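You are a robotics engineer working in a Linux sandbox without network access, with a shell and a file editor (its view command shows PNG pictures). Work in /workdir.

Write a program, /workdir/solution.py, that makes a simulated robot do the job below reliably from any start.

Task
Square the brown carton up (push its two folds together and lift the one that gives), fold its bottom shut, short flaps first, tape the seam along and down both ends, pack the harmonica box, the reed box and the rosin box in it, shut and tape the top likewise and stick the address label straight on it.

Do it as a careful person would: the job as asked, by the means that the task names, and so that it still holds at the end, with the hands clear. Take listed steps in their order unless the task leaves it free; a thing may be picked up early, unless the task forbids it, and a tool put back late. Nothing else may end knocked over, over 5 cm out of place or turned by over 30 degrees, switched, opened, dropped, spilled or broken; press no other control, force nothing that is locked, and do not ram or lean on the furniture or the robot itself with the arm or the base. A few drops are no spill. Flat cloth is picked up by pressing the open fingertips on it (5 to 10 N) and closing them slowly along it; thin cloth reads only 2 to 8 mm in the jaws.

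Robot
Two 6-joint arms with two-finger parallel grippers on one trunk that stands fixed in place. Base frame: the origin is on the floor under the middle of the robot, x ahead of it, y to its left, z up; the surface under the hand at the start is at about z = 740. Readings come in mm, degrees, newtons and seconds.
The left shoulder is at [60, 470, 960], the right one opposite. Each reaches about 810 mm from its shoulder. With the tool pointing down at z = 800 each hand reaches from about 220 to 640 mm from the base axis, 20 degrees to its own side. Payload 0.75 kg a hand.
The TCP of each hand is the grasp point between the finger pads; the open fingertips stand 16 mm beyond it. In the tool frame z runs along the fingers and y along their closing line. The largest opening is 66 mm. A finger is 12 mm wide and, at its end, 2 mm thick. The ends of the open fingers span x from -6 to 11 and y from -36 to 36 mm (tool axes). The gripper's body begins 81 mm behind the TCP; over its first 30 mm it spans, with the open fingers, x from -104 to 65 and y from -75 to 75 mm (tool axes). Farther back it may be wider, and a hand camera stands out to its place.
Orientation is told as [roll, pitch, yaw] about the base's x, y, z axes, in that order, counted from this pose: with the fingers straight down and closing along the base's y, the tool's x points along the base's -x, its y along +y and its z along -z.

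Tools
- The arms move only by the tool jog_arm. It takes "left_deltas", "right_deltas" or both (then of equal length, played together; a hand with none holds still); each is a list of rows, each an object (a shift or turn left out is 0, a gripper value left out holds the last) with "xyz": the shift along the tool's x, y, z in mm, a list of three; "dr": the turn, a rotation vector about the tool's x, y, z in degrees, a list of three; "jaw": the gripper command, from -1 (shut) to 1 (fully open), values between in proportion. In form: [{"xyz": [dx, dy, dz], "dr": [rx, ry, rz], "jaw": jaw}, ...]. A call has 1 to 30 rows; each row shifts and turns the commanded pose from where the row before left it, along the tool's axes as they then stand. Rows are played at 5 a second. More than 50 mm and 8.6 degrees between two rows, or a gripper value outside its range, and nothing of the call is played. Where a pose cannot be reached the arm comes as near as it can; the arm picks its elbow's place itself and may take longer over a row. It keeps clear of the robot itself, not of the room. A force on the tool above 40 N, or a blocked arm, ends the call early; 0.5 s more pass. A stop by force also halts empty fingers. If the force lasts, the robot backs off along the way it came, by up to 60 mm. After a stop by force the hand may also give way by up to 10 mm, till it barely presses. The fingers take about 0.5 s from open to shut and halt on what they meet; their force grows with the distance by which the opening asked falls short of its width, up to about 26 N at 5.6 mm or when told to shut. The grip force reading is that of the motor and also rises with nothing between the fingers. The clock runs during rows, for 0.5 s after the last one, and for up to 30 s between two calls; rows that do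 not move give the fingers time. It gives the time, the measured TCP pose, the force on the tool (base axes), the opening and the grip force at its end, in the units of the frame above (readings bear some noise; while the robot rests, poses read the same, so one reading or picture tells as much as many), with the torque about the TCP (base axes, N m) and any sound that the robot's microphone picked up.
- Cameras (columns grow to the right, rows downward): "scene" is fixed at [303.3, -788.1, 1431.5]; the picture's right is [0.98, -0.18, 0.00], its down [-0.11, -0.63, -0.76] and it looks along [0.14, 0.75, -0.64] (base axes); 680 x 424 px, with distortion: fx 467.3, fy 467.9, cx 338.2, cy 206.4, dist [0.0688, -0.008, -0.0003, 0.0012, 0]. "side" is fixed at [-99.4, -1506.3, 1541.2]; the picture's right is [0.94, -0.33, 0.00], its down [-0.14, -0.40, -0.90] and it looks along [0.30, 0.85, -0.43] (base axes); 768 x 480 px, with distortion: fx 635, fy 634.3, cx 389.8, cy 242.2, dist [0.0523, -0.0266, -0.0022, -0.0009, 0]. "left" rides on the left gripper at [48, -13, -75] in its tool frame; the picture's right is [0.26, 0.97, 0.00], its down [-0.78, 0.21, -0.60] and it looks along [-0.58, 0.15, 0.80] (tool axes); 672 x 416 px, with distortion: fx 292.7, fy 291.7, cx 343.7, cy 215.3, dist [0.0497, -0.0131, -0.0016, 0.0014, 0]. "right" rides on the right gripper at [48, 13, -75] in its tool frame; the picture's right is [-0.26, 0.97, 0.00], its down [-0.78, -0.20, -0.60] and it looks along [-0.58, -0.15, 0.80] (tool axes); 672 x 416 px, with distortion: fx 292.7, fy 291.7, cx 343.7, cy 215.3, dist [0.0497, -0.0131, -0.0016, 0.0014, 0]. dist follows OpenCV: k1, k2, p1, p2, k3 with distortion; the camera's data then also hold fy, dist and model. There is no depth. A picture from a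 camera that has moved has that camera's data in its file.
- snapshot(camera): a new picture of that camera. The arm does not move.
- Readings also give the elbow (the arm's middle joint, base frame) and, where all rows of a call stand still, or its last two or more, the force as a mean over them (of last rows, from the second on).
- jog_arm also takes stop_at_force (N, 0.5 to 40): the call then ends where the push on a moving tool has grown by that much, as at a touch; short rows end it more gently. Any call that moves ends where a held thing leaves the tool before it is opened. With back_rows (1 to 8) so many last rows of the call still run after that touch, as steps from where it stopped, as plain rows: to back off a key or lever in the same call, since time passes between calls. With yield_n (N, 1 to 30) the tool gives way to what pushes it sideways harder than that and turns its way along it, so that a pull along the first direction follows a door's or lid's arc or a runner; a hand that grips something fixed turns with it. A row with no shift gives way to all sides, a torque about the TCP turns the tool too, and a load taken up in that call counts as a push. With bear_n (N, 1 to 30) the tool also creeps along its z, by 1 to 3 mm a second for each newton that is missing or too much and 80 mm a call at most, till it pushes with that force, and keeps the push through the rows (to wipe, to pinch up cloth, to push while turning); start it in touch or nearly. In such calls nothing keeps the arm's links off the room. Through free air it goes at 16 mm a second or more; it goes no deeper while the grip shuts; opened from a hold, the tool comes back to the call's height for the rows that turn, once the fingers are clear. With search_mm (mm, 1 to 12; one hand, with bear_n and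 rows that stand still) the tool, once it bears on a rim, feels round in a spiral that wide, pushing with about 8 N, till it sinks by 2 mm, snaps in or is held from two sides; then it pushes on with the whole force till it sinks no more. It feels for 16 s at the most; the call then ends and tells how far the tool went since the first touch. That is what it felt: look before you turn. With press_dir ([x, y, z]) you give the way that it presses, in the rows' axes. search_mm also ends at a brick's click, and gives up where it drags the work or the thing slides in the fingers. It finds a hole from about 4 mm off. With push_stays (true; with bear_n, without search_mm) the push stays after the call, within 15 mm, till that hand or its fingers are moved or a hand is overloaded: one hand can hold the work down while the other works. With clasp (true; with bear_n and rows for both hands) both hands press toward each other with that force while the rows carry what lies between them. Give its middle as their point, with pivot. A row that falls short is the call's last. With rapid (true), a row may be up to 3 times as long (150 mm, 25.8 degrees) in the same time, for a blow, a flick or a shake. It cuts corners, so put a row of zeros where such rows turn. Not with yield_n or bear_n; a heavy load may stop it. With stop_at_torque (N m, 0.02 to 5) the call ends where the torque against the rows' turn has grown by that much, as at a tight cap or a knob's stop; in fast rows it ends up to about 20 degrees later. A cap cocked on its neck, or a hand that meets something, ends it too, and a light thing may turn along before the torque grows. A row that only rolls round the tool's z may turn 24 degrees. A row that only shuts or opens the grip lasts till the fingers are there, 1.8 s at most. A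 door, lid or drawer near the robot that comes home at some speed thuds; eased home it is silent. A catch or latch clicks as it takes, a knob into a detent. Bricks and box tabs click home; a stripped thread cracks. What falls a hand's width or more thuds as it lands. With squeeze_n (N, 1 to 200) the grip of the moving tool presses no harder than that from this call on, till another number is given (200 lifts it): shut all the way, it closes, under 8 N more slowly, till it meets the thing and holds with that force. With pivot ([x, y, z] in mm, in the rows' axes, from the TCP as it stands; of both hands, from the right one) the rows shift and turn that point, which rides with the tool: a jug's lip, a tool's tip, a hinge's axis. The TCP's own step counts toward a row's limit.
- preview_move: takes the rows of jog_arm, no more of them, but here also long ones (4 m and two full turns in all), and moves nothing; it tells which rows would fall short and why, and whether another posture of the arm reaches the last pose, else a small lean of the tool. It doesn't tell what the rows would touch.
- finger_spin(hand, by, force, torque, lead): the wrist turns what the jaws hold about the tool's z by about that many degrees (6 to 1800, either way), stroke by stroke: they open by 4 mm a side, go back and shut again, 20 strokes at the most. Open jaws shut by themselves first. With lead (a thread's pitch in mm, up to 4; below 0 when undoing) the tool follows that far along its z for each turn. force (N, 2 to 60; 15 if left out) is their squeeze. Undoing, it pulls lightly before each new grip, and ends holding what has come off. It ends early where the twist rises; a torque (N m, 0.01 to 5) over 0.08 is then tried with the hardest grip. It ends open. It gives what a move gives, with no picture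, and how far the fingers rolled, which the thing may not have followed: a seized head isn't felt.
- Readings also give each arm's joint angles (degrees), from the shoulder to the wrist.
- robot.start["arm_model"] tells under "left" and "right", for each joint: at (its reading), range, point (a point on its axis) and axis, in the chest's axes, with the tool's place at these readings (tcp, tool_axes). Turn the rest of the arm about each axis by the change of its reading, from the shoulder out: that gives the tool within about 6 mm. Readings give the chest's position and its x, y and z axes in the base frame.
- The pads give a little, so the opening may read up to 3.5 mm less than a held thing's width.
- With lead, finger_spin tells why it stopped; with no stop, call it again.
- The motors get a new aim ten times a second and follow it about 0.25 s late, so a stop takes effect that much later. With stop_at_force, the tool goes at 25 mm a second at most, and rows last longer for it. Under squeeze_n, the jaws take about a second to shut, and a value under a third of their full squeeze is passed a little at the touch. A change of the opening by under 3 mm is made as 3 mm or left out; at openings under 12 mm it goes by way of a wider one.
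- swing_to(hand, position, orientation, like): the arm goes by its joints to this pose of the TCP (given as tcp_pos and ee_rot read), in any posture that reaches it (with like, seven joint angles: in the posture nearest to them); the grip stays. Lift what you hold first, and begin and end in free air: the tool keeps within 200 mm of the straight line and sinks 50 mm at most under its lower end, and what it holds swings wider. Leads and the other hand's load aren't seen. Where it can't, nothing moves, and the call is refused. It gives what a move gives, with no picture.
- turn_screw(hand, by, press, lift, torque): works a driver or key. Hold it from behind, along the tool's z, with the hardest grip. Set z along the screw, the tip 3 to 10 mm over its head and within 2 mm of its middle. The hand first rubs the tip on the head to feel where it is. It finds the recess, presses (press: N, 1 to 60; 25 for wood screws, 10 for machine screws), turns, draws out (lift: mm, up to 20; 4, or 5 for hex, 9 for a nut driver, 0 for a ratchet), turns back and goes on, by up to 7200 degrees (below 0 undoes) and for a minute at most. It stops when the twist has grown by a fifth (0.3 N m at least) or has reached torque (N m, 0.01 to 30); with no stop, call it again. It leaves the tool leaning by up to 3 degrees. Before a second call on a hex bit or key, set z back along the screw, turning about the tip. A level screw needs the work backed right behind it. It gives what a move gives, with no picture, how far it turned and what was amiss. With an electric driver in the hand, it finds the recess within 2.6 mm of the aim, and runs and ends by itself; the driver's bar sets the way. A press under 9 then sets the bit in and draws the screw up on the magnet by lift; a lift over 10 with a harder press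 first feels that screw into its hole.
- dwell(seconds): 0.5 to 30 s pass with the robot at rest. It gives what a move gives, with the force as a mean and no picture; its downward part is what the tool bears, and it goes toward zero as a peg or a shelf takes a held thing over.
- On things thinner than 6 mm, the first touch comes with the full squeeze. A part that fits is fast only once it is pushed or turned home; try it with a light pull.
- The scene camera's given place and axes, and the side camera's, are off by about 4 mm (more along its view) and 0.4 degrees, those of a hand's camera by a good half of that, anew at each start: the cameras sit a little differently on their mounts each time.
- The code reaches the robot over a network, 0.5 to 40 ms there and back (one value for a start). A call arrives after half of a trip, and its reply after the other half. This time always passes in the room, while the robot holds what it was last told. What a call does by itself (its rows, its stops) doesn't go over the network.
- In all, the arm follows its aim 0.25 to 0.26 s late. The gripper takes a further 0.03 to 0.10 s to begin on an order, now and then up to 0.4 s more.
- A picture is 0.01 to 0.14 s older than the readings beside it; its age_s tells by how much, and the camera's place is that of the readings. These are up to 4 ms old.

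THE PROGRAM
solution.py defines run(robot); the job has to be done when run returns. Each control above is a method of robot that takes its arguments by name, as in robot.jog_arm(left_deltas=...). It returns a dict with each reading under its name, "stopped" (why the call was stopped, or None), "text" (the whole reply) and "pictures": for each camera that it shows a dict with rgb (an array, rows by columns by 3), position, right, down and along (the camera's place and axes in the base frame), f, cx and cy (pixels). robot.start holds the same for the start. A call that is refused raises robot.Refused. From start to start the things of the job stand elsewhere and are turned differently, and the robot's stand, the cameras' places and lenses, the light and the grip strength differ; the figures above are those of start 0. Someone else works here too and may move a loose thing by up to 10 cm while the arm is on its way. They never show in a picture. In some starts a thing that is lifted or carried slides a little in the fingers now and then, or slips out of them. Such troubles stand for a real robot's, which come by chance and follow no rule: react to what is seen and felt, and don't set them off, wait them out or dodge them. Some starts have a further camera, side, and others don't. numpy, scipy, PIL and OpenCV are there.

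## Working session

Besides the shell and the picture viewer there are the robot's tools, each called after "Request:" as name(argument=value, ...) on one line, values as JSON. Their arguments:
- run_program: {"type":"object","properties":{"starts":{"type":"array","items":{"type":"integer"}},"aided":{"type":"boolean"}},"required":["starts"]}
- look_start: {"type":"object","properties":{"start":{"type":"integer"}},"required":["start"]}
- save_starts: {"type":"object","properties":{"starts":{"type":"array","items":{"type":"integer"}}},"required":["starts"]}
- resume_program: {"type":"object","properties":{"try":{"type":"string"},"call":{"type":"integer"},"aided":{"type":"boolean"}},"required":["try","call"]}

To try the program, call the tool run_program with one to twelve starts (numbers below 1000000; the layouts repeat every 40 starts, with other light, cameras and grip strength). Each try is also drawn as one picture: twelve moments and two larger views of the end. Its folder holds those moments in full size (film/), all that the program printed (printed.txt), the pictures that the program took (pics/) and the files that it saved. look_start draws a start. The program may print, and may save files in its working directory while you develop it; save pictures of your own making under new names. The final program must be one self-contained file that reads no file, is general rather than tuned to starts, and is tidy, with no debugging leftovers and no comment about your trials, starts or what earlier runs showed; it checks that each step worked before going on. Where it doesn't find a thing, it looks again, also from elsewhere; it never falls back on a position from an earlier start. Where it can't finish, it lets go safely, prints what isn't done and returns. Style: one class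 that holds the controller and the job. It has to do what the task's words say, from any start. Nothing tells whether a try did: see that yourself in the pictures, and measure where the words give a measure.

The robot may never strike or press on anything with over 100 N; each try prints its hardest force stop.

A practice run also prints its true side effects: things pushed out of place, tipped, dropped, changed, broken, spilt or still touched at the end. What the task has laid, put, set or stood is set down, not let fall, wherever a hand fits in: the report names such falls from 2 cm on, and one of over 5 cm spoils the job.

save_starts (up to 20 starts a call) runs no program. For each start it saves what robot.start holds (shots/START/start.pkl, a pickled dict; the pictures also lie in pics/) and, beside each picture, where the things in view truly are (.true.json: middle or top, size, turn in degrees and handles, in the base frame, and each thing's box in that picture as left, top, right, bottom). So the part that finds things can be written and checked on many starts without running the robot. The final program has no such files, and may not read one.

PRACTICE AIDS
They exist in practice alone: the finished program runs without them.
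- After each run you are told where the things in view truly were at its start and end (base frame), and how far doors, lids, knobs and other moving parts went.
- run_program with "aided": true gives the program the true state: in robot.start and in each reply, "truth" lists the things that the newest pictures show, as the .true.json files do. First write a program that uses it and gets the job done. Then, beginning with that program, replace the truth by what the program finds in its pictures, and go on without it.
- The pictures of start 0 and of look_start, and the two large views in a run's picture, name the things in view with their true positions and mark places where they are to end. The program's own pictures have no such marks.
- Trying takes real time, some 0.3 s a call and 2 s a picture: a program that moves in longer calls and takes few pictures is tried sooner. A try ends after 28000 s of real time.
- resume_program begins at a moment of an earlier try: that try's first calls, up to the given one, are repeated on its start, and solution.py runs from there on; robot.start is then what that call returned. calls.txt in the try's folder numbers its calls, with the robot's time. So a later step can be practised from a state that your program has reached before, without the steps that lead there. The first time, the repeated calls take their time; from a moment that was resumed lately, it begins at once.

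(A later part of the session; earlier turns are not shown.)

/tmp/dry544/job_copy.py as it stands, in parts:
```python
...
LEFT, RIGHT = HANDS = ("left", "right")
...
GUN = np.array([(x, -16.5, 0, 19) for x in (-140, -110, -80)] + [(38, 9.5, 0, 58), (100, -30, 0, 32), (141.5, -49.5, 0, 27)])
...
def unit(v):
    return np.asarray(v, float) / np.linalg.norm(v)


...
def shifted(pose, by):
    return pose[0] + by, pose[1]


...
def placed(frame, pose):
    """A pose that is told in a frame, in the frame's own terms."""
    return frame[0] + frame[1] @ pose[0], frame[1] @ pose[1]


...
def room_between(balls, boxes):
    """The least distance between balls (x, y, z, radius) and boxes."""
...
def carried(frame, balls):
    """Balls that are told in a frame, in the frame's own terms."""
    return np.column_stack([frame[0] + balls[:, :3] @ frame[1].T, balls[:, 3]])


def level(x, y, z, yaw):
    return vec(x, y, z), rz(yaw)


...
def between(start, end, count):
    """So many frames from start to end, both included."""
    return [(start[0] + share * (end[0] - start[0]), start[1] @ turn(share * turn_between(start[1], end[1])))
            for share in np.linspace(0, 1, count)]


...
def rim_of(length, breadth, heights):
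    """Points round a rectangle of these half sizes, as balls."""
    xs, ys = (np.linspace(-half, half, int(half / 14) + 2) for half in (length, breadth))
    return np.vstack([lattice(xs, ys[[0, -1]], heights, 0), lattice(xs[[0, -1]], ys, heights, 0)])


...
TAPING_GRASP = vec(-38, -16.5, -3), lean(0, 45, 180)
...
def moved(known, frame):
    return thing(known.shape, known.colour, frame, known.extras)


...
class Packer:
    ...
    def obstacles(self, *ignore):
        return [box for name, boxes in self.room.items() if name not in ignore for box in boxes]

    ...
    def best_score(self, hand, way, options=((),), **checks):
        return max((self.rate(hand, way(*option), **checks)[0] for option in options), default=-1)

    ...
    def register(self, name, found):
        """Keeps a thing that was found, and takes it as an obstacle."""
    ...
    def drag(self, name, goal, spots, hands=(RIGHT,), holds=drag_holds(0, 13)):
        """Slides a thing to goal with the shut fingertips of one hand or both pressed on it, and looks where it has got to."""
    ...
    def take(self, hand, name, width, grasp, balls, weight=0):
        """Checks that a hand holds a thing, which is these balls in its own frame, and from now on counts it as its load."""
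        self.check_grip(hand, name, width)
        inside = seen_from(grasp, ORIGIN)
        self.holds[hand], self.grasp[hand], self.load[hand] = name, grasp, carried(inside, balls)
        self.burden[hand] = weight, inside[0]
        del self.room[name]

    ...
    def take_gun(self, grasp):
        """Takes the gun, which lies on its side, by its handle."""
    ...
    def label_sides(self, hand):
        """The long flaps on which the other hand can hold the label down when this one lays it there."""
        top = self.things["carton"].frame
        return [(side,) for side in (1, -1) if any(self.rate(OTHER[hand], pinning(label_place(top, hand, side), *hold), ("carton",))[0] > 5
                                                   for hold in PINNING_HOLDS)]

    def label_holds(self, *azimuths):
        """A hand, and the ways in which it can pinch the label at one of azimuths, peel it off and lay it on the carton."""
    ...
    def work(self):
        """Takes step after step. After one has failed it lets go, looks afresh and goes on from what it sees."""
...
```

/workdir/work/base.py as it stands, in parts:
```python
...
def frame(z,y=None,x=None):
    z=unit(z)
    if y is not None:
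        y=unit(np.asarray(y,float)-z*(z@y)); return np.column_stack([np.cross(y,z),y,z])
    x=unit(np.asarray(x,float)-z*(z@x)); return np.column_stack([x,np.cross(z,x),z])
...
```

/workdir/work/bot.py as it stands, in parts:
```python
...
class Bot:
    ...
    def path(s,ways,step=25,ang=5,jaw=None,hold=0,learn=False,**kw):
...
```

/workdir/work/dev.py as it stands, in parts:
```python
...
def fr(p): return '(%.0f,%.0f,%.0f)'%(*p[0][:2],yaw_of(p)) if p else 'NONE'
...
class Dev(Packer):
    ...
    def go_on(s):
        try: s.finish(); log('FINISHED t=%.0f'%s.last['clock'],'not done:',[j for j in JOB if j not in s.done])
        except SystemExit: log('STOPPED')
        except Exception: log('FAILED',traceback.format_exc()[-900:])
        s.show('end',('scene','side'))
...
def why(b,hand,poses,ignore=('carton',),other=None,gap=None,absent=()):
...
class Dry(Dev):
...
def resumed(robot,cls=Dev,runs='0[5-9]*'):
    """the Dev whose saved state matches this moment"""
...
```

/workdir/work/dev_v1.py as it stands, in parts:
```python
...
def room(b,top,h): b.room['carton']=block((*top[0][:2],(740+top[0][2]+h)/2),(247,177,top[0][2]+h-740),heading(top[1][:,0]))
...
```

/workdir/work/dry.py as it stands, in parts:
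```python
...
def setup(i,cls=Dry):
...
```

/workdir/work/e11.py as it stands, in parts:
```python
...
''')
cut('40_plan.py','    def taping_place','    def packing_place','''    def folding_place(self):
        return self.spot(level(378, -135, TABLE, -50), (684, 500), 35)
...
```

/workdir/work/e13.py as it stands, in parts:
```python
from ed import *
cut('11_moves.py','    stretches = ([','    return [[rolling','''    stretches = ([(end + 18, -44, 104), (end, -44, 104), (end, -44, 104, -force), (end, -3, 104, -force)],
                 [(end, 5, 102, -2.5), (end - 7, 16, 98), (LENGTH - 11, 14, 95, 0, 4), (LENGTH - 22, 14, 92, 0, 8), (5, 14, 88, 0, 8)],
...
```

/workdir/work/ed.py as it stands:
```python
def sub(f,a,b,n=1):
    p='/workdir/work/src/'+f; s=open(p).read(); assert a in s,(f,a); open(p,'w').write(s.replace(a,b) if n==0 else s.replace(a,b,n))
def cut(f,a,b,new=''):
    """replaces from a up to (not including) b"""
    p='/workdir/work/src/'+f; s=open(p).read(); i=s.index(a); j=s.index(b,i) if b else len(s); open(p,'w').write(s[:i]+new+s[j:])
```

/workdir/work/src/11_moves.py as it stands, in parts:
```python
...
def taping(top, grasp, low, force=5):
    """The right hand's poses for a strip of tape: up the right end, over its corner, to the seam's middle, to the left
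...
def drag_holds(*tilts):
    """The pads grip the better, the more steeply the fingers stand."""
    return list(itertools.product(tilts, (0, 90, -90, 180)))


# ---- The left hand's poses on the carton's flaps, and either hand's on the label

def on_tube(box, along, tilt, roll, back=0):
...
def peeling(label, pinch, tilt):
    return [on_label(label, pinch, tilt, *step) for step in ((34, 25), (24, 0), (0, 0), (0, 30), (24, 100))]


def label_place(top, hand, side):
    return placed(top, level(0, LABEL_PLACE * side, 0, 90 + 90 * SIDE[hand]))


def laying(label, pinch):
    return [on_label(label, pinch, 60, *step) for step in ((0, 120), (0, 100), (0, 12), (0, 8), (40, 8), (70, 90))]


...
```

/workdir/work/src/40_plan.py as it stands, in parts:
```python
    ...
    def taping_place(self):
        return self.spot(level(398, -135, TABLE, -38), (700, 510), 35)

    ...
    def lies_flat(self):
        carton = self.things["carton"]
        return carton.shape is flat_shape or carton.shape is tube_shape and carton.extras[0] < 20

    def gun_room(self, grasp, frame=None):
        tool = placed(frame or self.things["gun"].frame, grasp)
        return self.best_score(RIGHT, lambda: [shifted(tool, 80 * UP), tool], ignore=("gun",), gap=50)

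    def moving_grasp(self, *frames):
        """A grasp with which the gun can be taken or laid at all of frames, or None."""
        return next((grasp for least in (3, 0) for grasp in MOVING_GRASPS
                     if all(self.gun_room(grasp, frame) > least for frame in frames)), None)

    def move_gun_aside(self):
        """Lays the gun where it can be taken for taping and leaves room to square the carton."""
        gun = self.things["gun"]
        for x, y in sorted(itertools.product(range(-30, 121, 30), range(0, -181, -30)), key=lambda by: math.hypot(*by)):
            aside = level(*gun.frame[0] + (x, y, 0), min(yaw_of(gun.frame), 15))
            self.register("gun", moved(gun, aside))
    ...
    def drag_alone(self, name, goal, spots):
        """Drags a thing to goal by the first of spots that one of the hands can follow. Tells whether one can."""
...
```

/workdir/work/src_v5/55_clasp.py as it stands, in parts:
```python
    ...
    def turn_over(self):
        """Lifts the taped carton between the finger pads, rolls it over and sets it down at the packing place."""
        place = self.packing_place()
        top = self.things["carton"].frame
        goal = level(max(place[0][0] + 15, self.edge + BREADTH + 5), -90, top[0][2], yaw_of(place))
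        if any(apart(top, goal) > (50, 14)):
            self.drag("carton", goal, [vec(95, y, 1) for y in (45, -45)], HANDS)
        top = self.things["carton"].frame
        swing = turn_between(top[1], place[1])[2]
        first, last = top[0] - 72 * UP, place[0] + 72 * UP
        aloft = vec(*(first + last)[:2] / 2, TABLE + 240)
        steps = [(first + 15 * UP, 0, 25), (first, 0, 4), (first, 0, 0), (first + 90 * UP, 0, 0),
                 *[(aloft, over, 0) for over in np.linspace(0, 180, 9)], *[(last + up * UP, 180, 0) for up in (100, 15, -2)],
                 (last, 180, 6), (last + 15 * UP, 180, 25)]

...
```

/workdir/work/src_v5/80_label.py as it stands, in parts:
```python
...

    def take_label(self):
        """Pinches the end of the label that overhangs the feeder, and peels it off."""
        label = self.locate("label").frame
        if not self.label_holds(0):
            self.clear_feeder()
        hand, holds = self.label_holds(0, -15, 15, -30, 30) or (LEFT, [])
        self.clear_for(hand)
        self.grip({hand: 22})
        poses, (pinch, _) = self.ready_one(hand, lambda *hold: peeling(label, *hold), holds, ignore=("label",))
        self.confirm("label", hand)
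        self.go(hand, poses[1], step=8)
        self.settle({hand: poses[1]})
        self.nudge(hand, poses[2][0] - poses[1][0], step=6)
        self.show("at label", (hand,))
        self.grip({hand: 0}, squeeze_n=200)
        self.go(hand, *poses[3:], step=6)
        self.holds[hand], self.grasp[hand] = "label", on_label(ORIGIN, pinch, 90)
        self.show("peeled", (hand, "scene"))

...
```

```bash
cd /workdir; sed -n 120,200p work/dev.py; cat > /tmp/t.py <<'E'
import sys; sys.path.insert(0,'/workdir/work')
from dry import *
for i in (1,35,37):
    b=setup(i); b.stop_at='tape the bottom'
    try: b.work()
    except SystemExit: pass
    top=b.things['carton'].frame; print(i,fr(top),'edge',b.edge,'clutter minx',np.min(b.room['clutter'][0][0] if isinstance(b.room['clutter'],list) else 0))
    b.take(RIGHT,'gun',23,TAPING_GRASP,GUN,4.5) if 0 else b.take_gun(TAPING_GRASP)
    for k,s in enumerate(taping(top,TAPING_GRASP,30)):
        print('  ',k,[why(b,RIGHT,[p,p]) for p in s][:2])
E
python3 /tmp/t.py 2>&1 | cut -c1-250; python3 work/dry.py "[14]" v | tail -12 | cut -c1-250
```

```text
        n=min(cl,key=cl.get)
        out.append('q4 %d..%d q5 %d..%d q6 %d..%d q3>%d q2<%d %s %d first %d'%(P[:,3].min(),P[:,3].max(),P[:,4].min(),P[:,4].max(),P[:,5].min(),P[:,5].max(),P[:,2].min(),P[:,1].max(),n,cl[n],b.clearance(hand,first,absent,other,True,gap)))
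    return out
def _ready(s,way,options,common=((),),**k):
    try: return Packer.ready(s,way,options,common,**k)
    except RuntimeError:
        for hand in options:
            kk={'ignore':(),'other':s.other_arm(hand) if len(options)==1 else None,**k}
            for o in sorted([(*c,*o) for c in common for o in options[hand]],key=lambda o:-s.rate(hand,way(hand,*o),**kk)[0])[:3]: s.note('WHY',hand,o,why(s,hand,way(hand,*o),**kk))
        raise
Dev.ready=_ready
class Dry(Dev):
    def call(s,name,**k):
        for h in HANDS:
            rows=k.get(h+'_deltas') or [{}]
            if 'jaw' in rows[-1]: s.last[h+'_finger_gap']=(rows[-1]['jaw']+1)*33
            q=s.aimed[h]-s.offset[h]; p,R=forward(h,q); s.last[h+'_joint angles']=np.insert(q,2,0); s.last[h+'_tcp_pos']=p
            s.last[h+'_ee_rot']=Rotation.from_matrix(R@DOWN.T).as_euler('xyz',degrees=True)
        s.last['clock']+=k.get('seconds',.5)+.2*max(len(k.get(h+'_deltas',[])) for h in HANDS); s.n+=1
        s.heard+=['rip']
        return {'stopped':None}
    def swing(s,hand,target): s.aimed[hand]=target; return Packer.swing(s,hand,target)
    def note(s,*a):
        s.notes.append(' '.join(str(x) for x in a))
        if a[0]=='TROUBLE': raise Exception(a[1])
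    def stage(s,name): s.notes.append('== '+name); s.at=name
    def show(s,*a,**k): pass
    def roller(s,*a): pass
    def snap(s,c): return SimpleNamespace(camera='scene',told=(vec(0,0,2000),DOWN),distortion=[0]*5,focal=vec(1,1),centre=vec(1,1),likeness={c:np.ones((4,4),np.float32) for c in HUES},balanced=np.ones((4,4,3),np.float32))
    def survey(s): pass
    def check_grip(s,*a): pass
    def check_hold(s,*a): pass
    def brownness(s,view,balls): return np.full(len(balls),.7 if len(s.notes)%1==0 and s.flip() else .4)
    def flip(s): s.fl=not getattr(s,'fl',False); return s.fl
    def in_hand(s,hand,spread): return s.grasp[hand]
    def is_packed(s,name):
        top=s.things['carton'].frame; s.clear_for(LEFT); s.look(LEFT, top[0] - 75 * UP, itertools.product((yaw_of(top), yaw_of(top) + 180), (0, 8), (350, 400))); s.room.pop(name,None); return True
    def touch_table(s,*a): pass
    def identify(s,guesses,views,*a,**k): return guesses[0]
def resumed(robot,cls=Dev,runs='0[5-9]*'):
    """the Dev whose saved state matches this moment"""
    st=robot.start
    for f in sorted(glob.glob(f'/workdir/runs/{runs}/log.txt'))[::-1]:
        for k,t in re.findall(r'== (s\d+) #\d+ t=(\d+)',open(f).read()):
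            if abs(float(t)-st['clock'])<40:
                p=os.path.dirname(f)+'/'+k+'.pkl'; l=pickle.load(open(p,'rb'))['last']
                if max(np.abs(vec(*l[h+'_joint angles'])-st[h+'_joint angles']).max() for h in HANDS)<.35 and max(abs(l[h+'_finger_gap']-st[h+'_finger_gap']) for h in HANDS)<1 and abs(l['clock']-st['clock'])<25:
                    log('resuming',p); b=cls(robot,p); b.fix=False; return b
    raise Exception('no state')
Couldn't tape the bottom: the gun doesn't reach along the seam.
Traceback (most recent call last):
  File "/tmp/dry586/job_copy.py", line 2021, in work
    method(*arguments)
    ~~~~~~^^^^^^^^^^^^
  File "/tmp/dry586/job_copy.py", line 1798, in tape
    up, over, first, second, down, cut = self.plan_strip(top, grasp, force)
                                         ~~~~~~~~~~~~~~~^^^^^^^^^^^^^^^^^^^
  File "/tmp/dry586/job_copy.py", line 1776, in plan_strip
    raise RuntimeError("the gun doesn't reach along the seam")
RuntimeError: the gun doesn't reach along the seam

During handling of the above exception, another exception occurred:

Traceback (most recent call last):
  File "/tmp/t.py", line 5, in <module>
    try: b.work()
         ~~~~~~^^
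  File "/tmp/dry586/job_copy.py", line 2026, in work
    self.note("TROUBLE", trouble)
    ~~~~~~~~~^^^^^^^^^^^^^^^^^^^^
  File "/workdir/work/dev.py", line 144, in note
    if a[0]=='TROUBLE': raise Exception(a[1])
                        ^^^^^^^^^^^^^^^^^^^^^
Exception: the gun doesn't reach along the seam
chosen ('left', (-63.62097342742955, 48, 470, 0)) score 30
chosen ('right', (46.548157698977974, 35, 470, 90)) score 32
chosen ('left', (-63.0, 40, 300, 0)) score 33
tape left [70. 70.] [40. 40.]
tape left [70. 70.] [40. 40.]
chosen ('right', (97.0, 55, 300, -90)) score 31
tape right [70. 70.] [40. 40.]
tape right [70. 70.] [40. 40.]
== take the label
chosen ('left', (-47.323499623899174, 48, 470, 0)) score 34
chosen ('right', (21.29065407408868, 35, 470, 90)) score 32
TROUBLE there is no room or reach for the next move
```

```bash
cd /workdir; cat > /tmp/t.py <<'E'
import sys; sys.path.insert(0,'/workdir/work')
from dry import *
class D(Dry):
    def stage(s,name):
        Dry.stage(s,name)
        if name==s.stop_at: raise SystemExit
for i in (1,35,37):
    b=setup(i,D); b.stop_at='tape the bottom'
    try: b.work()
    except SystemExit: pass
    top=b.things['carton'].frame; print(i,fr(top),'edge',b.edge)
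    b.take_gun(TAPING_GRASP)
    for k,s in enumerate(taping(top,TAPING_GRASP,30)):
        print('  ',k,[why(b,RIGHT,[p,p])[0][-50:] for p in s][:3])
b=setup(14,D); b.stop_at='take the label'
try: b.work()
except SystemExit: pass
print(fr(b.things['carton'].frame),fr(b.things['label'].frame), b.label_holds(0), b.label_holds(0,-15,15,-30,30))
E
python3 /tmp/t.py 2>&1 | cut -c1-250; cat work/src/20_ctl.py
```

```text
1 (398,-135,-38) edge 202.0
   0 ['5 56..56 q6 -52..-52 q3>79 q2<16 clutter 5 first 5', '4..54 q6 -51..-51 q3>83 q2<13 clutter 23 first -16', '4..54 q6 -49..-49 q3>84 q2<13 clutter 36 first -41']
   1 ['2..62 q6 -42..-42 q3>74 q2<13 clutter 34 first -36', '2..62 q6 -42..-42 q3>73 q2<12 clutter 30 first -21', '0..60 q6 -40..-40 q3>77 q2<10 clutter 47 first -43']
   2 ['0..60 q6 -41..-41 q3>78 q2<10 clutter 45 first -42', '5 52..52 q6 -35..-35 q3>86 q2<4 shelf 81 first -76', ' 46..46 q6 -19..-19 q3>93 q2<-2 shelf 81 first -98']
   3 ['q5 49..49 q6 17..17 q3>94 q2<-2 shelf 81 first -58', ' q5 52..52 q6 23..23 q3>92 q2<0 shelf 81 first -39', ' q5 64..64 q6 32..32 q3>85 q2<6 shelf 81 first -13']
   4 [' q5 83..83 q6 35..35 q3>77 q2<30 shelf 81 first -7', 'q5 83..83 q6 35..35 q3>80 q2<29 shelf 81 first -40', 'q5 78..78 q6 42..42 q3>85 q2<28 shelf 81 first -41']
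   5 [' q5 52..52 q6 40..40 q3>96 q2<5 shelf 81 first -47', ' q5 52..52 q6 37..37 q3>94 q2<4 shelf 81 first -33', '6 q5 70..70 q6 24..24 q3>71 q2<6 shelf 81 first 24']
35 (398,-135,-38) edge 202.0
   0 ['5 56..56 q6 -52..-52 q3>79 q2<16 clutter 5 first 5', '4..54 q6 -51..-51 q3>83 q2<13 clutter 23 first -15', '4..54 q6 -49..-49 q3>84 q2<13 clutter 36 first -41']
   1 ['2..62 q6 -42..-42 q3>74 q2<13 clutter 34 first -36', '2..62 q6 -42..-42 q3>73 q2<12 clutter 30 first -20', '0..60 q6 -40..-40 q3>77 q2<10 clutter 47 first -42']
   2 ['0..60 q6 -41..-41 q3>78 q2<10 clutter 45 first -42', '5 52..52 q6 -35..-35 q3>86 q2<4 shelf 81 first -76', ' 46..46 q6 -19..-19 q3>93 q2<-2 shelf 81 first -98']
   3 ['q5 49..49 q6 17..17 q3>94 q2<-2 shelf 81 first -58', ' q5 52..52 q6 23..23 q3>92 q2<0 shelf 81 first -39', ' q5 64..64 q6 32..32 q3>85 q2<6 shelf 81 first -13']
   4 [' q5 83..83 q6 35..35 q3>77 q2<30 shelf 81 first -8', 'q5 83..83 q6 35..35 q3>80 q2<29 shelf 81 first -40', 'q5 78..78 q6 42..42 q3>85 q2<28 shelf 81 first -41']
   5 [' q5 52..52 q6 40..40 q3>96 q2<5 shelf 81 first -47', ' q5 52..52 q6 37..37 q3>94 q2<4 shelf 81 first -33', '6 q5 70..70 q6 24..24 q3>71 q2<6 shelf 81 first 24']
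37 (398,-135,-38) edge 208.0
   0 [' 56..56 q6 -52..-52 q3>79 q2<16 clutter 11 first 7', '4..54 q6 -51..-51 q3>83 q2<13 clutter 29 first -15', '4..54 q6 -49..-49 q3>84 q2<13 clutter 42 first -41']
   1 ['2..62 q6 -42..-42 q3>74 q2<13 clutter 40 first -36', '2..62 q6 -42..-42 q3>73 q2<12 clutter 36 first -20', '0..60 q6 -40..-40 q3>77 q2<10 clutter 53 first -42']
   2 ['0..60 q6 -41..-41 q3>78 q2<10 clutter 51 first -42', '5 52..52 q6 -35..-35 q3>86 q2<4 shelf 81 first -76', ' 46..46 q6 -19..-19 q3>93 q2<-2 shelf 81 first -98']
   3 ['q5 49..49 q6 17..17 q3>94 q2<-2 shelf 81 first -58', ' q5 52..52 q6 23..23 q3>92 q2<0 shelf 81 first -39', ' q5 64..64 q6 32..32 q3>85 q2<6 shelf 81 first -13']
   4 [' q5 83..83 q6 35..35 q3>77 q2<30 shelf 81 first -8', 'q5 83..83 q6 35..35 q3>80 q2<29 shelf 81 first -40', 'q5 78..78 q6 42..42 q3>85 q2<28 shelf 81 first -41']
   5 [' q5 52..52 q6 40..40 q3>96 q2<5 shelf 81 first -47', ' q5 52..52 q6 37..37 q3>94 q2<4 shelf 81 first -33', '6 q5 70..70 q6 24..24 q3>71 q2<6 shelf 81 first 24']
(366,-147,-38) (577,-91,21) None None


class Packer:
    """Drives the two arms, finds the things in the pictures and does the job."""

    def __init__(self, robot):
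        self.robot = robot
        self.last = dict(robot.start)
        self.random = np.random.default_rng(0)
        self.offset = {h: np.zeros(6) for h in HANDS}  # true joint angles minus read ones
        self.shift = {h: np.zeros(3) for h in HANDS}  # the shoulder's true place minus its given one
        self.bias = {h: np.zeros(6) for h in HANDS}  # where the joints rest beyond what sag() tells
        self.play = {h: np.zeros(6) for h in HANDS}  # the way each joint last moved
        self.burden = {h: (0, np.zeros(3)) for h in HANDS}  # the weight that a hand carries, and its middle
        self.aimed = {h: self.joints(h) for h in HANDS}
        self.command = {h: forward(h, self.drive(h, self.aimed[h], 0)) for h in HANDS}
        self.anchored = {h: False for h in HANDS}  # whether the robot is known to hold self.command
        self.load = {h: np.zeros((0, 4)) for h in HANDS}  # what a hand carries, as balls
        self.mount = {h: seen_from(self.pose(h), camera_pose(robot.start["pictures"][h])) for h in HANDS}
        self.skew = {camera: np.zeros(6) for camera in robot.start["pictures"]}  # how each camera is off its given pose
        self.grey = {}  # the table's colour in each camera
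        self.things = {}
        self.hoped = []  # how the carton may be after the step in hand
        self.done = set()  # the steps that have been taken
        self.holds = {h: None for h in HANDS}  # the name of what a hand carries
        self.grasp = {}  # a hand's pose in the frame of what it carries
        self.handled = None  # the name of the loose thing that the step in hand is about
        self.heard = []  # the sounds so far
        self.home = None  # where the gun belongs
        self.edge, self.end = None, None  # the x of the table's near edge, and the y of its left end
        self.room = {"table": block((500, 0, TABLE - 200), (2000, 3000, 400)),
                     "shelf": block((-100, 0, 690), (566, 1300, 288)),
                     "wall": block((500, 900, 1000), (3000, 500, 2000))}

    # ---- Moving the arms

    def call(self, name, **arguments):
        reply = getattr(self.robot, name)(**arguments)
        self.last.update(reply)
        self.heard += " ".join(re.findall("heard: (.*)", reply["text"])).replace(",", " ").split()
        return reply

    def joints(self, hand):
        return np.delete(vec(*self.last[hand + "_joint angles"]), 2) + self.offset[hand]

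    def pose(self, hand):
        """Where the tool is: its reading, corrected by what the pictures have told of the arm."""
        q = self.joints(hand)
        (p0, axes0), (p1, axes1) = forward(hand, q - self.offset[hand]), shifted(forward(hand, q), self.shift[hand])
        roll, pitch, yaw = self.last[hand + "_ee_rot"]
        return self.last[hand + "_tcp_pos"] + p1 - p0, axes1 @ axes0.T @ rz(yaw) @ ry(pitch) @ rx(roll) @ DOWN

    def goal(self, hand):
        return shifted(forward(hand, self.aimed[hand]), self.shift[hand])

    def postures(self, hand, pose):
        return inverse(hand, shifted(pose, -self.shift[hand]))

    def miss(self, hand):
        """How far something keeps the tool from its goal."""
        return self.pose(hand)[0] - self.goal(hand)[0]

    def gap(self, hand):
        return self.last[hand + "_finger_gap"]

    def drive(self, hand, q, play):
        """The joint command under which the arm comes to rest at q."""
        weight, middle = self.burden[hand]
        return (q - self.offset[hand] - self.bias[hand] - sag(hand, q) + FRICTION_LAG * play
                + give(hand, q, weight * UP, middle))

    def play_joints(self, paths, hold=0, **options):
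        """Plays equally long lists of joint angles, one a hand."""
        paths = {h: list(qs) + [qs[-1]] * hold for h, qs in paths.items()}
        for first in range(0, len(next(iter(paths.values()))), 30):
            rows = {hand: [] for hand in paths}
            for hand, qs in paths.items():
                for q in qs[first:first + 30]:
                    self.play[hand] = np.clip(self.play[hand] + (q - self.aimed[hand]) * 4, -1, 1)
                    (p0, axes0), (p1, axes1) = self.command[hand], forward(hand, self.drive(hand, q, self.play[hand]))
                    rows[hand].append({"xyz": (axes0.T @ (p1 - p0)).tolist(), "dr": turn_between(axes0, axes1).tolist()})
                    self.command[hand], self.aimed[hand] = (p1, axes1), q
            self.jog(rows, **options)

    def jog(self, rows, **options):
        """Plays rows, a list a hand. Raises if the robot stops them."""
        try:
            stopped = self.call("jog_arm", **{hand + "_deltas": rows[hand] for hand in rows}, **options)["stopped"]
        except self.robot.Refused as refusal:
            stopped = str(refusal)
        if stopped:
            for hand in rows:
                self.aimed[hand], self.play[hand], self.anchored[hand] = self.joints(hand), np.zeros(6), False
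                self.command[hand] = forward(hand, self.drive(hand, self.aimed[hand], 0))
            raise RuntimeError("a move was stopped: " + stopped)

    def chain(self, ways, begin, step, angle):
        """Joint angles, a list a hand, from begin along lists of poses in straight lines and small steps. Also gives
        the places of the poses in these lists. None where a pose can't be reached without a jump."""
        paths, marks = {h: [begin[h]] for h in ways}, [0]
        for k in range(len(next(iter(ways.values())))):
            starts = {h: forward(h, paths[h][-1]) for h in ways}
            moves = {h: (ways[h][k][0] - self.shift[h] - p, turn_between(axes, ways[h][k][1])) for h, (p, axes) in starts.items()}
            full = 1 / math.ceil(max(max(np.linalg.norm(d) / step, np.linalg.norm(w) / angle, 1) - 1e-6
                                     for d, w in moves.values()))
            done, stride = 0, full
            while done < 1 - 1e-6:
                share, found = min(done + stride, 1), {}
                for h, (p, axes) in starts.items():
                    pose = p + share * moves[h][0], axes @ turn(share * moves[h][1])
                    found[h] = next((q for q in inverse(h, pose) if np.abs(q - paths[h][-1]).max() < 2 * angle + 4), None)
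                if any(q is None for q in found.values()):
                    stride /= 2
                    if stride < full / 10:
                        return None
                    continue
                done, stride = share, min(2 * stride, full)
                for h in ways:
                    paths[h].append(found[h])
            marks.append(len(paths[h]) - 1)
        return paths, marks

    def follow(self, ways, step=20, angle=5, **options):
        """Takes one hand or both along lists of poses in straight lines."""
        found = self.chain(ways, self.aimed, step, angle)
        if not found:
            raise RuntimeError("a pose is out of reach")
        if len(found[1]) > 1:
            self.play_joints({h: path[1:] for h, path in found[0].items()}, **options)

    def go(self, hand, *poses, **options):
        self.follow({hand: poses}, **options)

    def nudge(self, hand, by, **options):
        self.go(hand, shifted(self.goal(hand), by), **options)

    def settle(self, poses, rounds=2, axes=(1, 1, 1)):
        """Brings the tools' points to those of these poses, along the base's axes named, by aiming beyond them."""
        for _ in range(rounds):
            lacks = {h: (pose[0] - self.pose(h)[0]) * axes for h, pose in poses.items()}
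            if max(np.linalg.norm(lack) for lack in lacks.values()) < 1:
                break
            aims = {h: np.clip(self.goal(h)[0] + lacks[h], pose[0] - 20, pose[0] + 20) for h, pose in poses.items()}
            self.follow({h: [shifted(self.goal(h), (aims[h] - self.goal(h)[0]) * axes)] for h in poses}, step=6, hold=1)

    def grip(self, gaps, **options):
        """Sets the opening of one hand or both."""
        self.jog({hand: [{"jaw": 2 * gap / OPENING - 1}] * 3 for hand, gap in gaps.items()}, **options)

    def learn(self, hand):
        """In free air: takes what the arm is off its goal into the next commands."""
        self.bias[hand] += 0.6 * np.clip(self.joints(hand) - self.aimed[hand], -3, 3)

    def swing(self, hand, target):
        """In free air: moves the arm by its joints, and so sets its command outright, which rows only add to."""
        q = self.drive(hand, target, self.play[hand])
        position, axes = forward(hand, q)
        angles = Rotation.from_matrix(axes @ DOWN.T).as_euler("xyz", degrees=True)
        try:
            reply = self.call("swing_to", hand=hand, position=position.tolist(), orientation=angles.tolist(),
                              like=np.insert(q, 2, 0).tolist())
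        except self.robot.Refused as refusal:
            self.note("swing refused", refusal)
            return False
        self.aimed[hand], self.command[hand], self.anchored[hand] = target, (position, axes), not reply["stopped"]
        return True

    def adopt(self, hand):
        """Goes on from where the arm is, after it has failed to follow."""
        self.aimed[hand], self.play[hand], self.anchored[hand] = self.joints(hand), np.zeros(6), False
        if not self.swing(hand, self.aimed[hand]):
            raise RuntimeError(f"the {hand} arm doesn't follow")

    # ---- Keeping clear of things

    def balls(self, hand, q, gap=None):
        """The arm and what it carries as balls (x, y, z, radius) in the base frame."""
        (tcp, axes), elbow, wrist, _ = linkage(hand, q)
        finger = FINGER + (0, (self.gap(hand) if gap is None else gap) / 2, 0, 0)
        tool = carried((tcp, axes), np.vstack([finger, finger * (1, -1, 1, 1), GRIPPER, self.load[hand]]))
        links = np.vstack([np.linspace(wrist, elbow, 7), np.linspace(elbow, SHOULDER[hand], 6)[1:]])
        return np.vstack([tool, np.column_stack([links, np.full(len(links), 45)])]) + (*self.shift[hand], 0)

    def clearance(self, hand, q, ignore=(), other=None, fingers=True, gap=None):
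        """The least distance from the arm to the room, to its own upper part and to the other arm's balls."""
        balls = self.balls(hand, q, gap)[0 if fingers else 2 * len(FINGER):]
        column = [(*SHOULDER[h][:2], z, 85) for h in HANDS for z in (860, 930)]
        return min(room_between(balls, self.obstacles(*ignore)), distance(balls[:-12], np.vstack([balls[-5:], column])) - 10,
                   math.inf if other is None else distance(balls, other) - 10)

    def obstacles(self, *ignore):
        return [box for name, boxes in self.room.items() if name not in ignore for box in boxes]

    def other_arm(self, hand):
        return self.balls(OTHER[hand], self.aimed[OTHER[hand]])

    def route(self, hand, target):
        """The legs, as pairs of joint angles, of a way through free air to target."""
        start, other = self.aimed[hand], self.other_arm(hand)
        ends = [(forward(hand, q)[0], self.clearance(hand, q, other=other) - 3) for q in (start, target)]

        def clear(q):
            tcp = forward(hand, q)[0]
            need = min([30] + [room + 0.15 * np.linalg.norm(tcp - place) for place, room in ends])
            return self.clearance(hand, q, other=other) >= need

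        def free(a, b):
            path = [q for leg in legs(a, b) for q in strides(hand, *leg)]
            return all(clear(q) for q in path[3::4]) and all(clear(q) for q in path)

        def exits(q):
            poses = [shifted(backed(forward(hand, q), back), rise * UP) for back, rise in ((0, 60), (50, 30), (0, 150), (80, 100))]
            return ([c for pose in poses for c in inverse(hand, pose) if np.abs(c - q).max() < 60]
                    + [vec(q[0], -15, 110, *q[3:]), vec(15, -25, 115, *q[3:])])

        nodes, fresh, known = [start, target], exits(start) + exits(target), {}
        for spread in np.linspace(1, 3, 6):
            nodes += [q for q in fresh if slack(q) > 5 and abs(q[4]) > 14 and clear(q)]
            costs = np.array([[20 + np.abs((b - a) * (2, 2, 1.5, 1, 1, 0.7)).max() + 60 * (a[4] * b[4] < 0) for b in nodes]
                              for a in nodes])
            while True:
                for edge, fine in known.items():
                    costs[edge] *= fine
                before = dijkstra(costs, indices=0, return_predecessors=True)[1]
                if before[1] < 0:
                    break
                edges = [(before[1], 1)]
                while edges[0][0]:
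                    edges.insert(0, (before[edges[0][0]], edges[0][0]))
                for i, j in edges:
                    if (i, j) not in known:
                        known[i, j] = known[j, i] = free(nodes[i], nodes[j])
                    if not known[i, j]:
                        break
                else:
                    return [leg for i, j in edges for leg in legs(nodes[i], nodes[j])]
            fresh = [start + self.random.random() * (target - start) + vec(0, -12, -8, 0, 0, 0)
                     + spread * self.random.normal(0, (12, 12, 12, 25, 25, 25)) for _ in range(25)]
        raise RuntimeError(f"the {hand} arm finds no free way")

    def travel(self, hand, target):
        """Takes the arm through free air to these joint angles."""
        for _ in range(3):
            for straightens, group in itertools.groupby(self.route(hand, target), lambda leg: leg[0][4] * leg[1][4] < 0):
                path = [q for leg in group for q in strides(hand, *leg)]
                if not (straightens and self.swing(hand, path[-1])):
                    self.play_joints({hand: path})
                if np.abs(self.joints(hand) - path[-1]).max() > 12:
                    self.note("astray", self.joints(hand), path[-1])
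                    self.adopt(hand)
                    break
            else:
                if not self.anchored[hand]:
                    self.swing(hand, target)
                self.learn(hand)
                return
        raise RuntimeError(f"the {hand} arm doesn't get where it is sent")

    def rate(self, hand, poses, ignore=(), gap=None, other=None, absent=()):
        """The best way to hold the arm along poses, as a score and the joint angles at each; under 0 it won't do."""
        ways = [(-1000, [self.aimed[hand]])]
        for first in self.postures(hand, poses[0]) if all(self.postures(hand, pose) for pose in poses) else ():
            found = self.chain({hand: poses[1:]}, {hand: first}, 60, 15)
            if not found:
                continue
            path = found[0][hand]
            score = min(min(slack(q) - 4, abs(q[4]) - 10, (q[2] - 26) * 0.7, 25) for q in path)
            if score > 0:
                room = min(self.clearance(hand, q, ignore, other, False, gap) for q in path)
                score = min(score, room - 3, self.clearance(hand, first, absent, other, True, gap) - 5)
            ways.append((score, [path[k] for k in found[1]]))
        return max(ways, key=lambda way: self.handiness(hand, *way))

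    def handiness(self, hand, score, path):
        """A score, raised a little if the arm hasn't far to go."""
        return score + (score > 0) * 10 / (1 + np.abs(path[0] - self.aimed[hand]).max() / 100)

    def best_score(self, hand, way, options=((),), **checks):
        return max((self.rate(hand, way(*option), **checks)[0] for option in options), default=-1)

    def ready(self, way, options, common=((),), **checks):
        """Takes one arm or both to the beginning of those poses way(hand, *common option, *own option) that suit them
        best and keep them apart. Gives these poses and their options, by hands."""
        def rated(hand, shared):
            other = self.other_arm(hand) if len(options) == 1 else None
            entries = [(*self.rate(hand, way(hand, *shared, *own), other=other, **checks), (*shared, *own)) for own in options[hand]]
            return [SimpleNamespace(hand=hand, score=self.handiness(hand, score, path), first=path[0], option=option,
                                    balls=[self.balls(hand, q) for q in path])
                    for score, path, option in sorted(entries, key=lambda entry: -self.handiness(hand, *entry[:2]))[:8] if score >= 0]

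        def merit(plans):
            rooms = [distance(a, b) - 5 for a, b in zip(plans[0].balls, plans[1].balls)] if plans[1:] else []
            return min([plan.score for plan in plans] + rooms) + 0.01 * sum(plan.score for plan in plans)

        choices = [plans for shared in common for plans in itertools.product(*[rated(hand, shared) for hand in options])]
        plans = max(choices, key=merit, default=None)
        if plans is None or merit(plans) < 0:
            raise RuntimeError("there is no room or reach for the next move")
        self.note("chosen", *[(plan.hand, plan.option) for plan in plans], "score %.0f" % merit(plans))
        if plans[1:] and self.clearance(plans[0].hand, plans[0].first, tuple(self.room), self.other_arm(plans[0].hand)) < 40:
            self.clear_for(plans[0].hand)
        for plan in plans:
            self.travel(plan.hand, plan.first)
        return {plan.hand: way(plan.hand, *plan.option) for plan in plans}, {plan.hand: plan.option for plan in plans}

    def ready_one(self, hand, way, options=((),), **checks):
        ways, chosen = self.ready(lambda _, *option: way(*option), {hand: list(options)}, **checks)
        return ways[hand], chosen[hand]

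    def clear_for(self, hand):
        """Takes the other arm out of the way."""
        self.travel(OTHER[hand], REST)
```

```bash
cd /workdir; cat > /tmp/e.py <<'E'
import sys; sys.path.insert(0,'work')
from ed import *
sub('40_plan.py','level(398, -135, TABLE, -38)','level(min(self.edge + 186, 398), -135, TABLE, -38)')
cut('80_label.py','''        carton = self.things["carton"]
        for by in sorted(''','    def take_label','''        carton = self.things["carton"]

        def serves(frame):
            self.register("carton", moved(carton, frame))
            holds = self.label_holds(0)
            self.register("carton", carton)
            return holds

        for by in sorted(itertools.product(range(-60, 121, 20), range(-160, 261, 20)), key=lambda by: math.hypot(*by)):
            goal = shifted(carton.frame, (*by, 0))
            rim = np.vstack([carried(frame, rim_of(LENGTH, BREADTH, (-50,))) for frame in between(carton.frame, goal, 5)[1:]])
            toward = unit(self.things["label"].frame[0] - goal[0])
            if (rim[:, 0].min() > max(self.edge - 45, 195) and room_between(rim, self.obstacles("carton", "table")) > 8
                    and all(serves(shifted(goal, off * toward)) for off in (8, -4)) and self.drag_alone("carton", goal, [UP])):
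                return

''')
E
python3 /tmp/e.py; (time work/dryall "[1,35,37,14,11]") 2>&1 | tail -12; python3 work/dry.py "[1]" v | grep -n "low"
```

```text
1(2) 37(2) 11(2) 35(2) 
14 FAIL at take the label: there is no room or reach for the next move t=1178 calls 429 cpu 17 min score 2

real	0m32.864s
user	1m3.938s
sys	0m0.129s
41:low 14
93:low 22
```

```bash
cd /workdir; cat > /tmp/t.py <<'E'
import sys; sys.path.insert(0,'/workdir/work')
from dry import *
class D(Dry):
    def stage(s,name):
        Dry.stage(s,name)
        if name==s.stop_at: raise SystemExit
b=setup(14,D); b.stop_at='take the label'
try: b.work()
except SystemExit: pass
print(fr(b.things['carton'].frame),fr(b.things['label'].frame), b.edge)
self=b; carton=b.things['carton']; label=b.things['label'].frame
for by in [(0,0),(0,-100),(-40,-100),(-40,0),(-60,0),(0,100),(0,160),(-40,160),(0,220),(-40,220),(-40,260),(0,-160),(40,-160),(-40,-160),(-60,-60)]:
    goal = shifted(carton.frame, (*by, 0))
    rim = np.vstack([carried(frame, rim_of(LENGTH, BREADTH, (-50,))) for frame in between(carton.frame, goal, 5)[1:]])
    b.register('carton',moved(carton,goal)); top=goal
    out=[]
    for hand in HANDS:
        for roll in (90,-90):
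            pinch=(-46,0,0,roll)
            out.append((round(max(b.best_score(hand, lambda: peeling(label, pinch, tilt), ignore=("label",), gap=22) for tilt in (65,55))), round(b.best_score(hand, lambda side: laying(label_place(top, hand, side), pinch), b.label_sides(hand), ignore=("carton",)))))
    print(by, round(rim[:,0].min()), round(room_between(rim, self.obstacles("carton", "table"))), out, [b.label_sides(h) for h in HANDS])
E
python3 /tmp/t.py 2>&1 | cut -c1-250
```

```text
(365,-147,-38) (577,-91,21) 211.0
(0, 0) 213 29 [(-1000, 18), (-1000, 19), (-42, 11), (-42, 11)] [[(1,), (-1,)], [(1,), (-1,)]]
(0, -100) 213 30 [(-1000, 9), (-1000, 9), (-25, 0), (-23, 1)] [[(1,), (-1,)], [(1,)]]
(-40, -100) 173 -10 [(-1000, -6), (-1000, -6), (-8, 7), (-8, 8)] [[(1,), (-1,)], [(1,)]]
(-40, 0) 173 -10 [(-1000, -6), (-1000, -6), (-42, 16), (-42, 16)] [[(1,), (-1,)], [(1,), (-1,)]]
(-60, 0) 153 -30 [(-1000, -6), (-1000, -4), (-37, 18), (-35, 18)] [[(1,), (-1,)], [(1,), (-1,)]]
(0, 100) 213 9 [(-1000, 15), (-1000, 15), (-38, 13), (-40, 13)] [[(1,), (-1,)], [(1,), (-1,)]]
(0, 160) 213 14 [(-1000, 12), (-1000, 12), (-8, 6), (-3, 7)] [[(1,), (-1,)], [(1,), (-1,)]]
(-40, 160) 173 -10 [(-1000, -6), (-1000, -6), (-2, 14), (9, 13)] [[(1,), (-1,)], [(1,), (-1,)]]
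(0, 220) 213 7 [(-1000, 9), (-1000, 8), (11, -1000), (10, -1000)] [[(1,), (-1,)], [(1,), (-1,)]]
(-40, 220) 173 -10 [(-1000, -6), (-1000, -6), (18, 6), (10, 4)] [[(1,), (-1,)], [(1,), (-1,)]]
(-40, 260) 173 -10 [(-1000, -6), (-1000, -6), (18, -1000), (10, -1000)] [[(1,), (-1,)], [(1,), (-1,)]]
(0, -160) 213 30 [(-1000, -1000), (-1000, -1000), (9, -1), (10, -1)] [[(1,), (-1,)], []]
(40, -160) 223 40 [(-1000, -1000), (-1000, -1000), (-8, -1), (-8, -1)] [[(1,), (-1,)], []]
(-40, -160) 173 -10 [(-1000, -1000), (-1000, -1000), (9, -1), (15, -1)] [[(1,), (-1,)], []]
(-60, -60) 153 -30 [(-1000, -6), (-1000, -6), (-20, 15), (-18, 15)] [[(1,), (-1,)], [(1,), (-1,)]]
```

```bash
cd /workdir; cat > /tmp/e.py <<'E'
import sys; sys.path.insert(0,'work')
from ed import *
cut('80_label.py','''        for by in sorted(''','    def take_label','''        shifts = sorted(itertools.product(range(-60, 121, 20), range(-160, 261, 20)), key=lambda by: math.hypot(*by))
        for about, by in itertools.product((0, -40), shifts):
            goal = placed(shifted(carton.frame, (*by, 0)), level(0, 0, 0, about))
            rim = np.vstack([carried(frame, rim_of(LENGTH, BREADTH, (-50,))) for frame in between(carton.frame, goal, 5)[1:]])
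            toward = unit(self.things["label"].frame[0] - goal[0])
            if (rim[:, 0].min() > max(self.edge - 45, 190) and room_between(rim, self.obstacles("carton", "table")) > 6
                    and all(serves(shifted(goal, off * toward)) for off in (8, -4))):
                if about:
                    return self.drag("carton", goal, TURNING_SPOTS, HANDS)
                if self.drag_alone("carton", goal, [UP]):
                    return

''')
sub('55_clasp.py','[vec(95, y, 1) for y in (45, -45)]','TURNING_SPOTS')
sub('11_moves.py','''    return list(itertools.product(tilts, (0, 90, -90, 180)))
''','''    return list(itertools.product(tilts, (0, 90, -90, 180)))


TURNING_SPOTS = [vec(95, y, 1) for y in (45, -45)]  # where two hands may press on the shut carton to turn it
''')
E
python3 /tmp/e.py; python3 work/dry.py "[14]" v | tail -32 | cut -c1-200
```

```text
chosen ('left', (-45, 60, 0)) score 24
heard ['rip', 'rip']
heard ['rip']
chosen ('right', ()) score 17
chosen ('left', (-63.695551610993434, 48, 470, 0)) score 30
chosen ('right', (46.64178622239272, 35, 470, 90)) score 32
chosen ('left', (-63.0, 40, 300, 0)) score 33
tape left [70. 70.] [40. 40.]
tape left [70. 70.] [40. 40.]
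chosen ('right', (97.0, 55, 300, -90)) score 31
tape right [70. 70.] [40. 40.]
tape right [70. 70.] [40. 40.]
== take the label
chosen ('left', (-47.323499623899174, 48, 470, 0)) score 34
chosen ('right', (21.29065407408868, 35, 470, 90)) score 32
chosen ('right', (array([0., 0., 1.]), 13, 90)) score 32
chosen ('left', (-71.88865803962798, 35, 470, -45)) score 33
chosen ('right', (45.46409187033731, 35, 470, 90)) score 32
chosen ('right', ((-46, 0, 0, -90), 55)) score 14
== lay the label on
chosen ('right', (-1,)) score 12
chosen ('left', (-38.0, 35, 300, -45)) score 32
pinch [-46.   0.   0. -90.]
chosen ('left', (90, 35, 180)) score 33
== press the label down
chosen ('left', (-37.63444497813368, 35, 470, -45)) score 32
chosen ('right', (44.91799081360431, 35, 470, 90)) score 31
LABEL [-0. 40.  3.] -2.5534786808428313e-15
chosen ('left', (0, 15, 0)) score 32
== put the gun back
chosen ('right', ()) score 19
chosen ('right', ()) score 22
```

```bash
cd /workdir; cat > solution.py <<'E'
import sys; sys.path.insert(0,'/workdir/work')
from dev import *
def run(robot):
    b=resumed(robot); b.stop_at='pack the'; b.go_on()
E
grep -n "== s" runs/061_start11/log.txt | tail -8; sed -n 313,317p runs/061_start11/calls.txt | cut -c1-100
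```

```text
11:== s13 #315 t=617 15:15 tape the bottom
82:== s14 #423 t=794 15:20 recover
86:== s15 #431 t=809 15:20 move the carton for taping its bottom
90:== s16 #439 t=827 15:20 recover
94:== s17 #451 t=846 15:20 move the carton for taping its bottom
98:== s18 #459 t=861 15:21 recover
102:== s19 #471 t=880 15:21 move the carton for taping its bottom
106:== s20 #479 t=894 15:21 recover
313 617.4 s snapshot
314 617.5 s snapshot
315 617.5 s snapshot
316 619.7 s jog_arm
317 623.0 s jog_arm
```

Request:
resume_program(try="061_start11", call=315, aided=true)

```text
start 11: the program ran to its end; ended at 1043 s after 217 calls; force stops 0; side effects: none; picture: runs/066_start11/film.png
truly, at the start (base frame, mm): brown carton middle [352.0, -204.0, 742.0], turned -68.0 degrees; harmonica box middle [310.0, 237.0, 755.0], turned 143.0 degrees; brown carton inside top [311.0, -221.0, 828.0], turned -68.0 degrees; reed box middle [352.0, 98.0, 753.0], turned -104.0 degrees; rosin box middle [500.0, 210.0, 754.0], turned 110.0 degrees; address label middle [594.0, -19.0, 815.0], turned -91.0 degrees; brown carton back wall middle [417.0, -361.0, 752.0], turned to 178.0 degrees (shut 90.0, open 0.0); brown carton back top flap middle [504.0, -326.0, 752.0], turned to 0.0 degrees (shut 90.0, open 0.0); brown carton left wall middle [339.0, -172.0, 749.0], turned to 2.0 degrees (shut 90.0, open 0.0); brown carton front top flap middle [439.0, -168.0, 742.0], turned to 0.0 degrees (shut 90.0, open 0.0); brown carton left top flap middle [422.0, -137.0, 749.0], turned to 0.0 degrees (shut 90.0, open 0.0); brown carton right wall middle [430.0, -394.0, 745.0], turned to 2.0 degrees (shut 90.0, open 0.0); brown carton back bottom flap middle [330.0, -397.0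, 752.0], turned to 0.0 degrees (shut 90.0, open 0.0); brown carton right top flap middle [513.0, -360.0, 745.0], turned to -0.0 degrees (shut 90.0, open 0.0); brown carton front bottom flap middle [265.0, -240.0, 742.0], turned to 0.0 degrees (shut 90.0, open 0.0); brown carton left bottom flap middle [256.0, -206.0, 749.0], turned to 0.0 degrees (shut 90.0, open 0.0)
truly, at the end (base frame, mm): brown carton middle [414.0, -18.0, 792.0], turned -87.0 degrees; harmonica box middle [482.0, 311.0, 755.0], turned -179.0 degrees; reed box middle [367.0, 323.0, 753.0], turned -180.0 degrees; rosin box middle [500.0, 210.0, 754.0], turned 110.0 degrees; address label middle [594.0, -19.0, 815.0], turned -91.0 degrees; brown carton left top flap middle [321.0, 97.0, 882.0], turned to -0.0 degrees (shut 90.0, open 0.0); brown carton right top flap middle [333.0, -147.0, 882.0], turned to -0.0 degrees (shut 90.0, open 0.0); brown carton back top flap middle [241.0, -32.0, 886.0], turned to 1.4 degrees (shut 90.0, open 0.0); brown carton left wall middle [321.0, 97.0, 792.0], turned to 88.3 degrees (shut 90.0, open 0.0); brown carton right wall middle [333.0, -147.0, 792.0], turned to 88.3 degrees (shut 90.0, open 0.0); brown carton front top flap middle [414.0, -18.0, 886.0], turned to -0.8 degrees (shut 90.0, open 0.0); brown carton back wall middle [240.0, -32.0, 792.0], turned to 91.7 degrees (shut 90.0, open 0.0); brown carton right bottom flap middle [330.0, -104.0, 746.0], turned to 90.0 degrees (shut 90.0, open 0.0); brown carton left bottom flap middle [324.0, 54.0, 746.0], turned to 90.0 degrees (shut 90.0, open 0.0); brown carton back bottom flap middle [284.0, -30.0, 742.0], turned to 90.2 degrees (shut 90.0, open 0.0); brown carton front bottom flap middle [370.0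, -20.0, 742.0], turned to 90.2 degrees (shut 90.0, open 0.0)
truly, parts that move: brown carton back wall turns from 90 (shut) to 0 (open) degrees: 178 at the start, 90.9 to 178 on the way, 91.7 at the end; brown carton back top flap turns from 90 (shut) to 0 (open) degrees: 0 at the start, -0.1 to 4.4 on the way, 1.4 at the end; brown carton left wall turns from 90 (shut) to 0 (open) degrees: 2 at the start, 2 to 89.1 on the way, 88.3 at the end; brown carton front top flap turns from 90 (shut) to 0 (open) degrees: 0 at the start, -1.4 to 2.8 on the way, -0.8 at the end; brown carton left top flap turns from 90 (shut) to 0 (open) degrees: 0 at the start, 0 to 0 on the way, -0 at the end; brown carton right wall turns from 90 (shut) to 0 (open) degrees: 2 at the start, 2 to 89.1 on the way, 88.3 at the end; brown carton back bottom flap turns from 90 (shut) to 0 (open) degrees: 0 at the start, 0 to 90.3 on the way, 90.2 at the end; brown carton right top flap turns from 90 (shut) to 0 (open) degrees: -0 at the start, -0 to -0 on the way, -0 at the end
Couldn't tape the bottom: the tape is missing at the right end.
```

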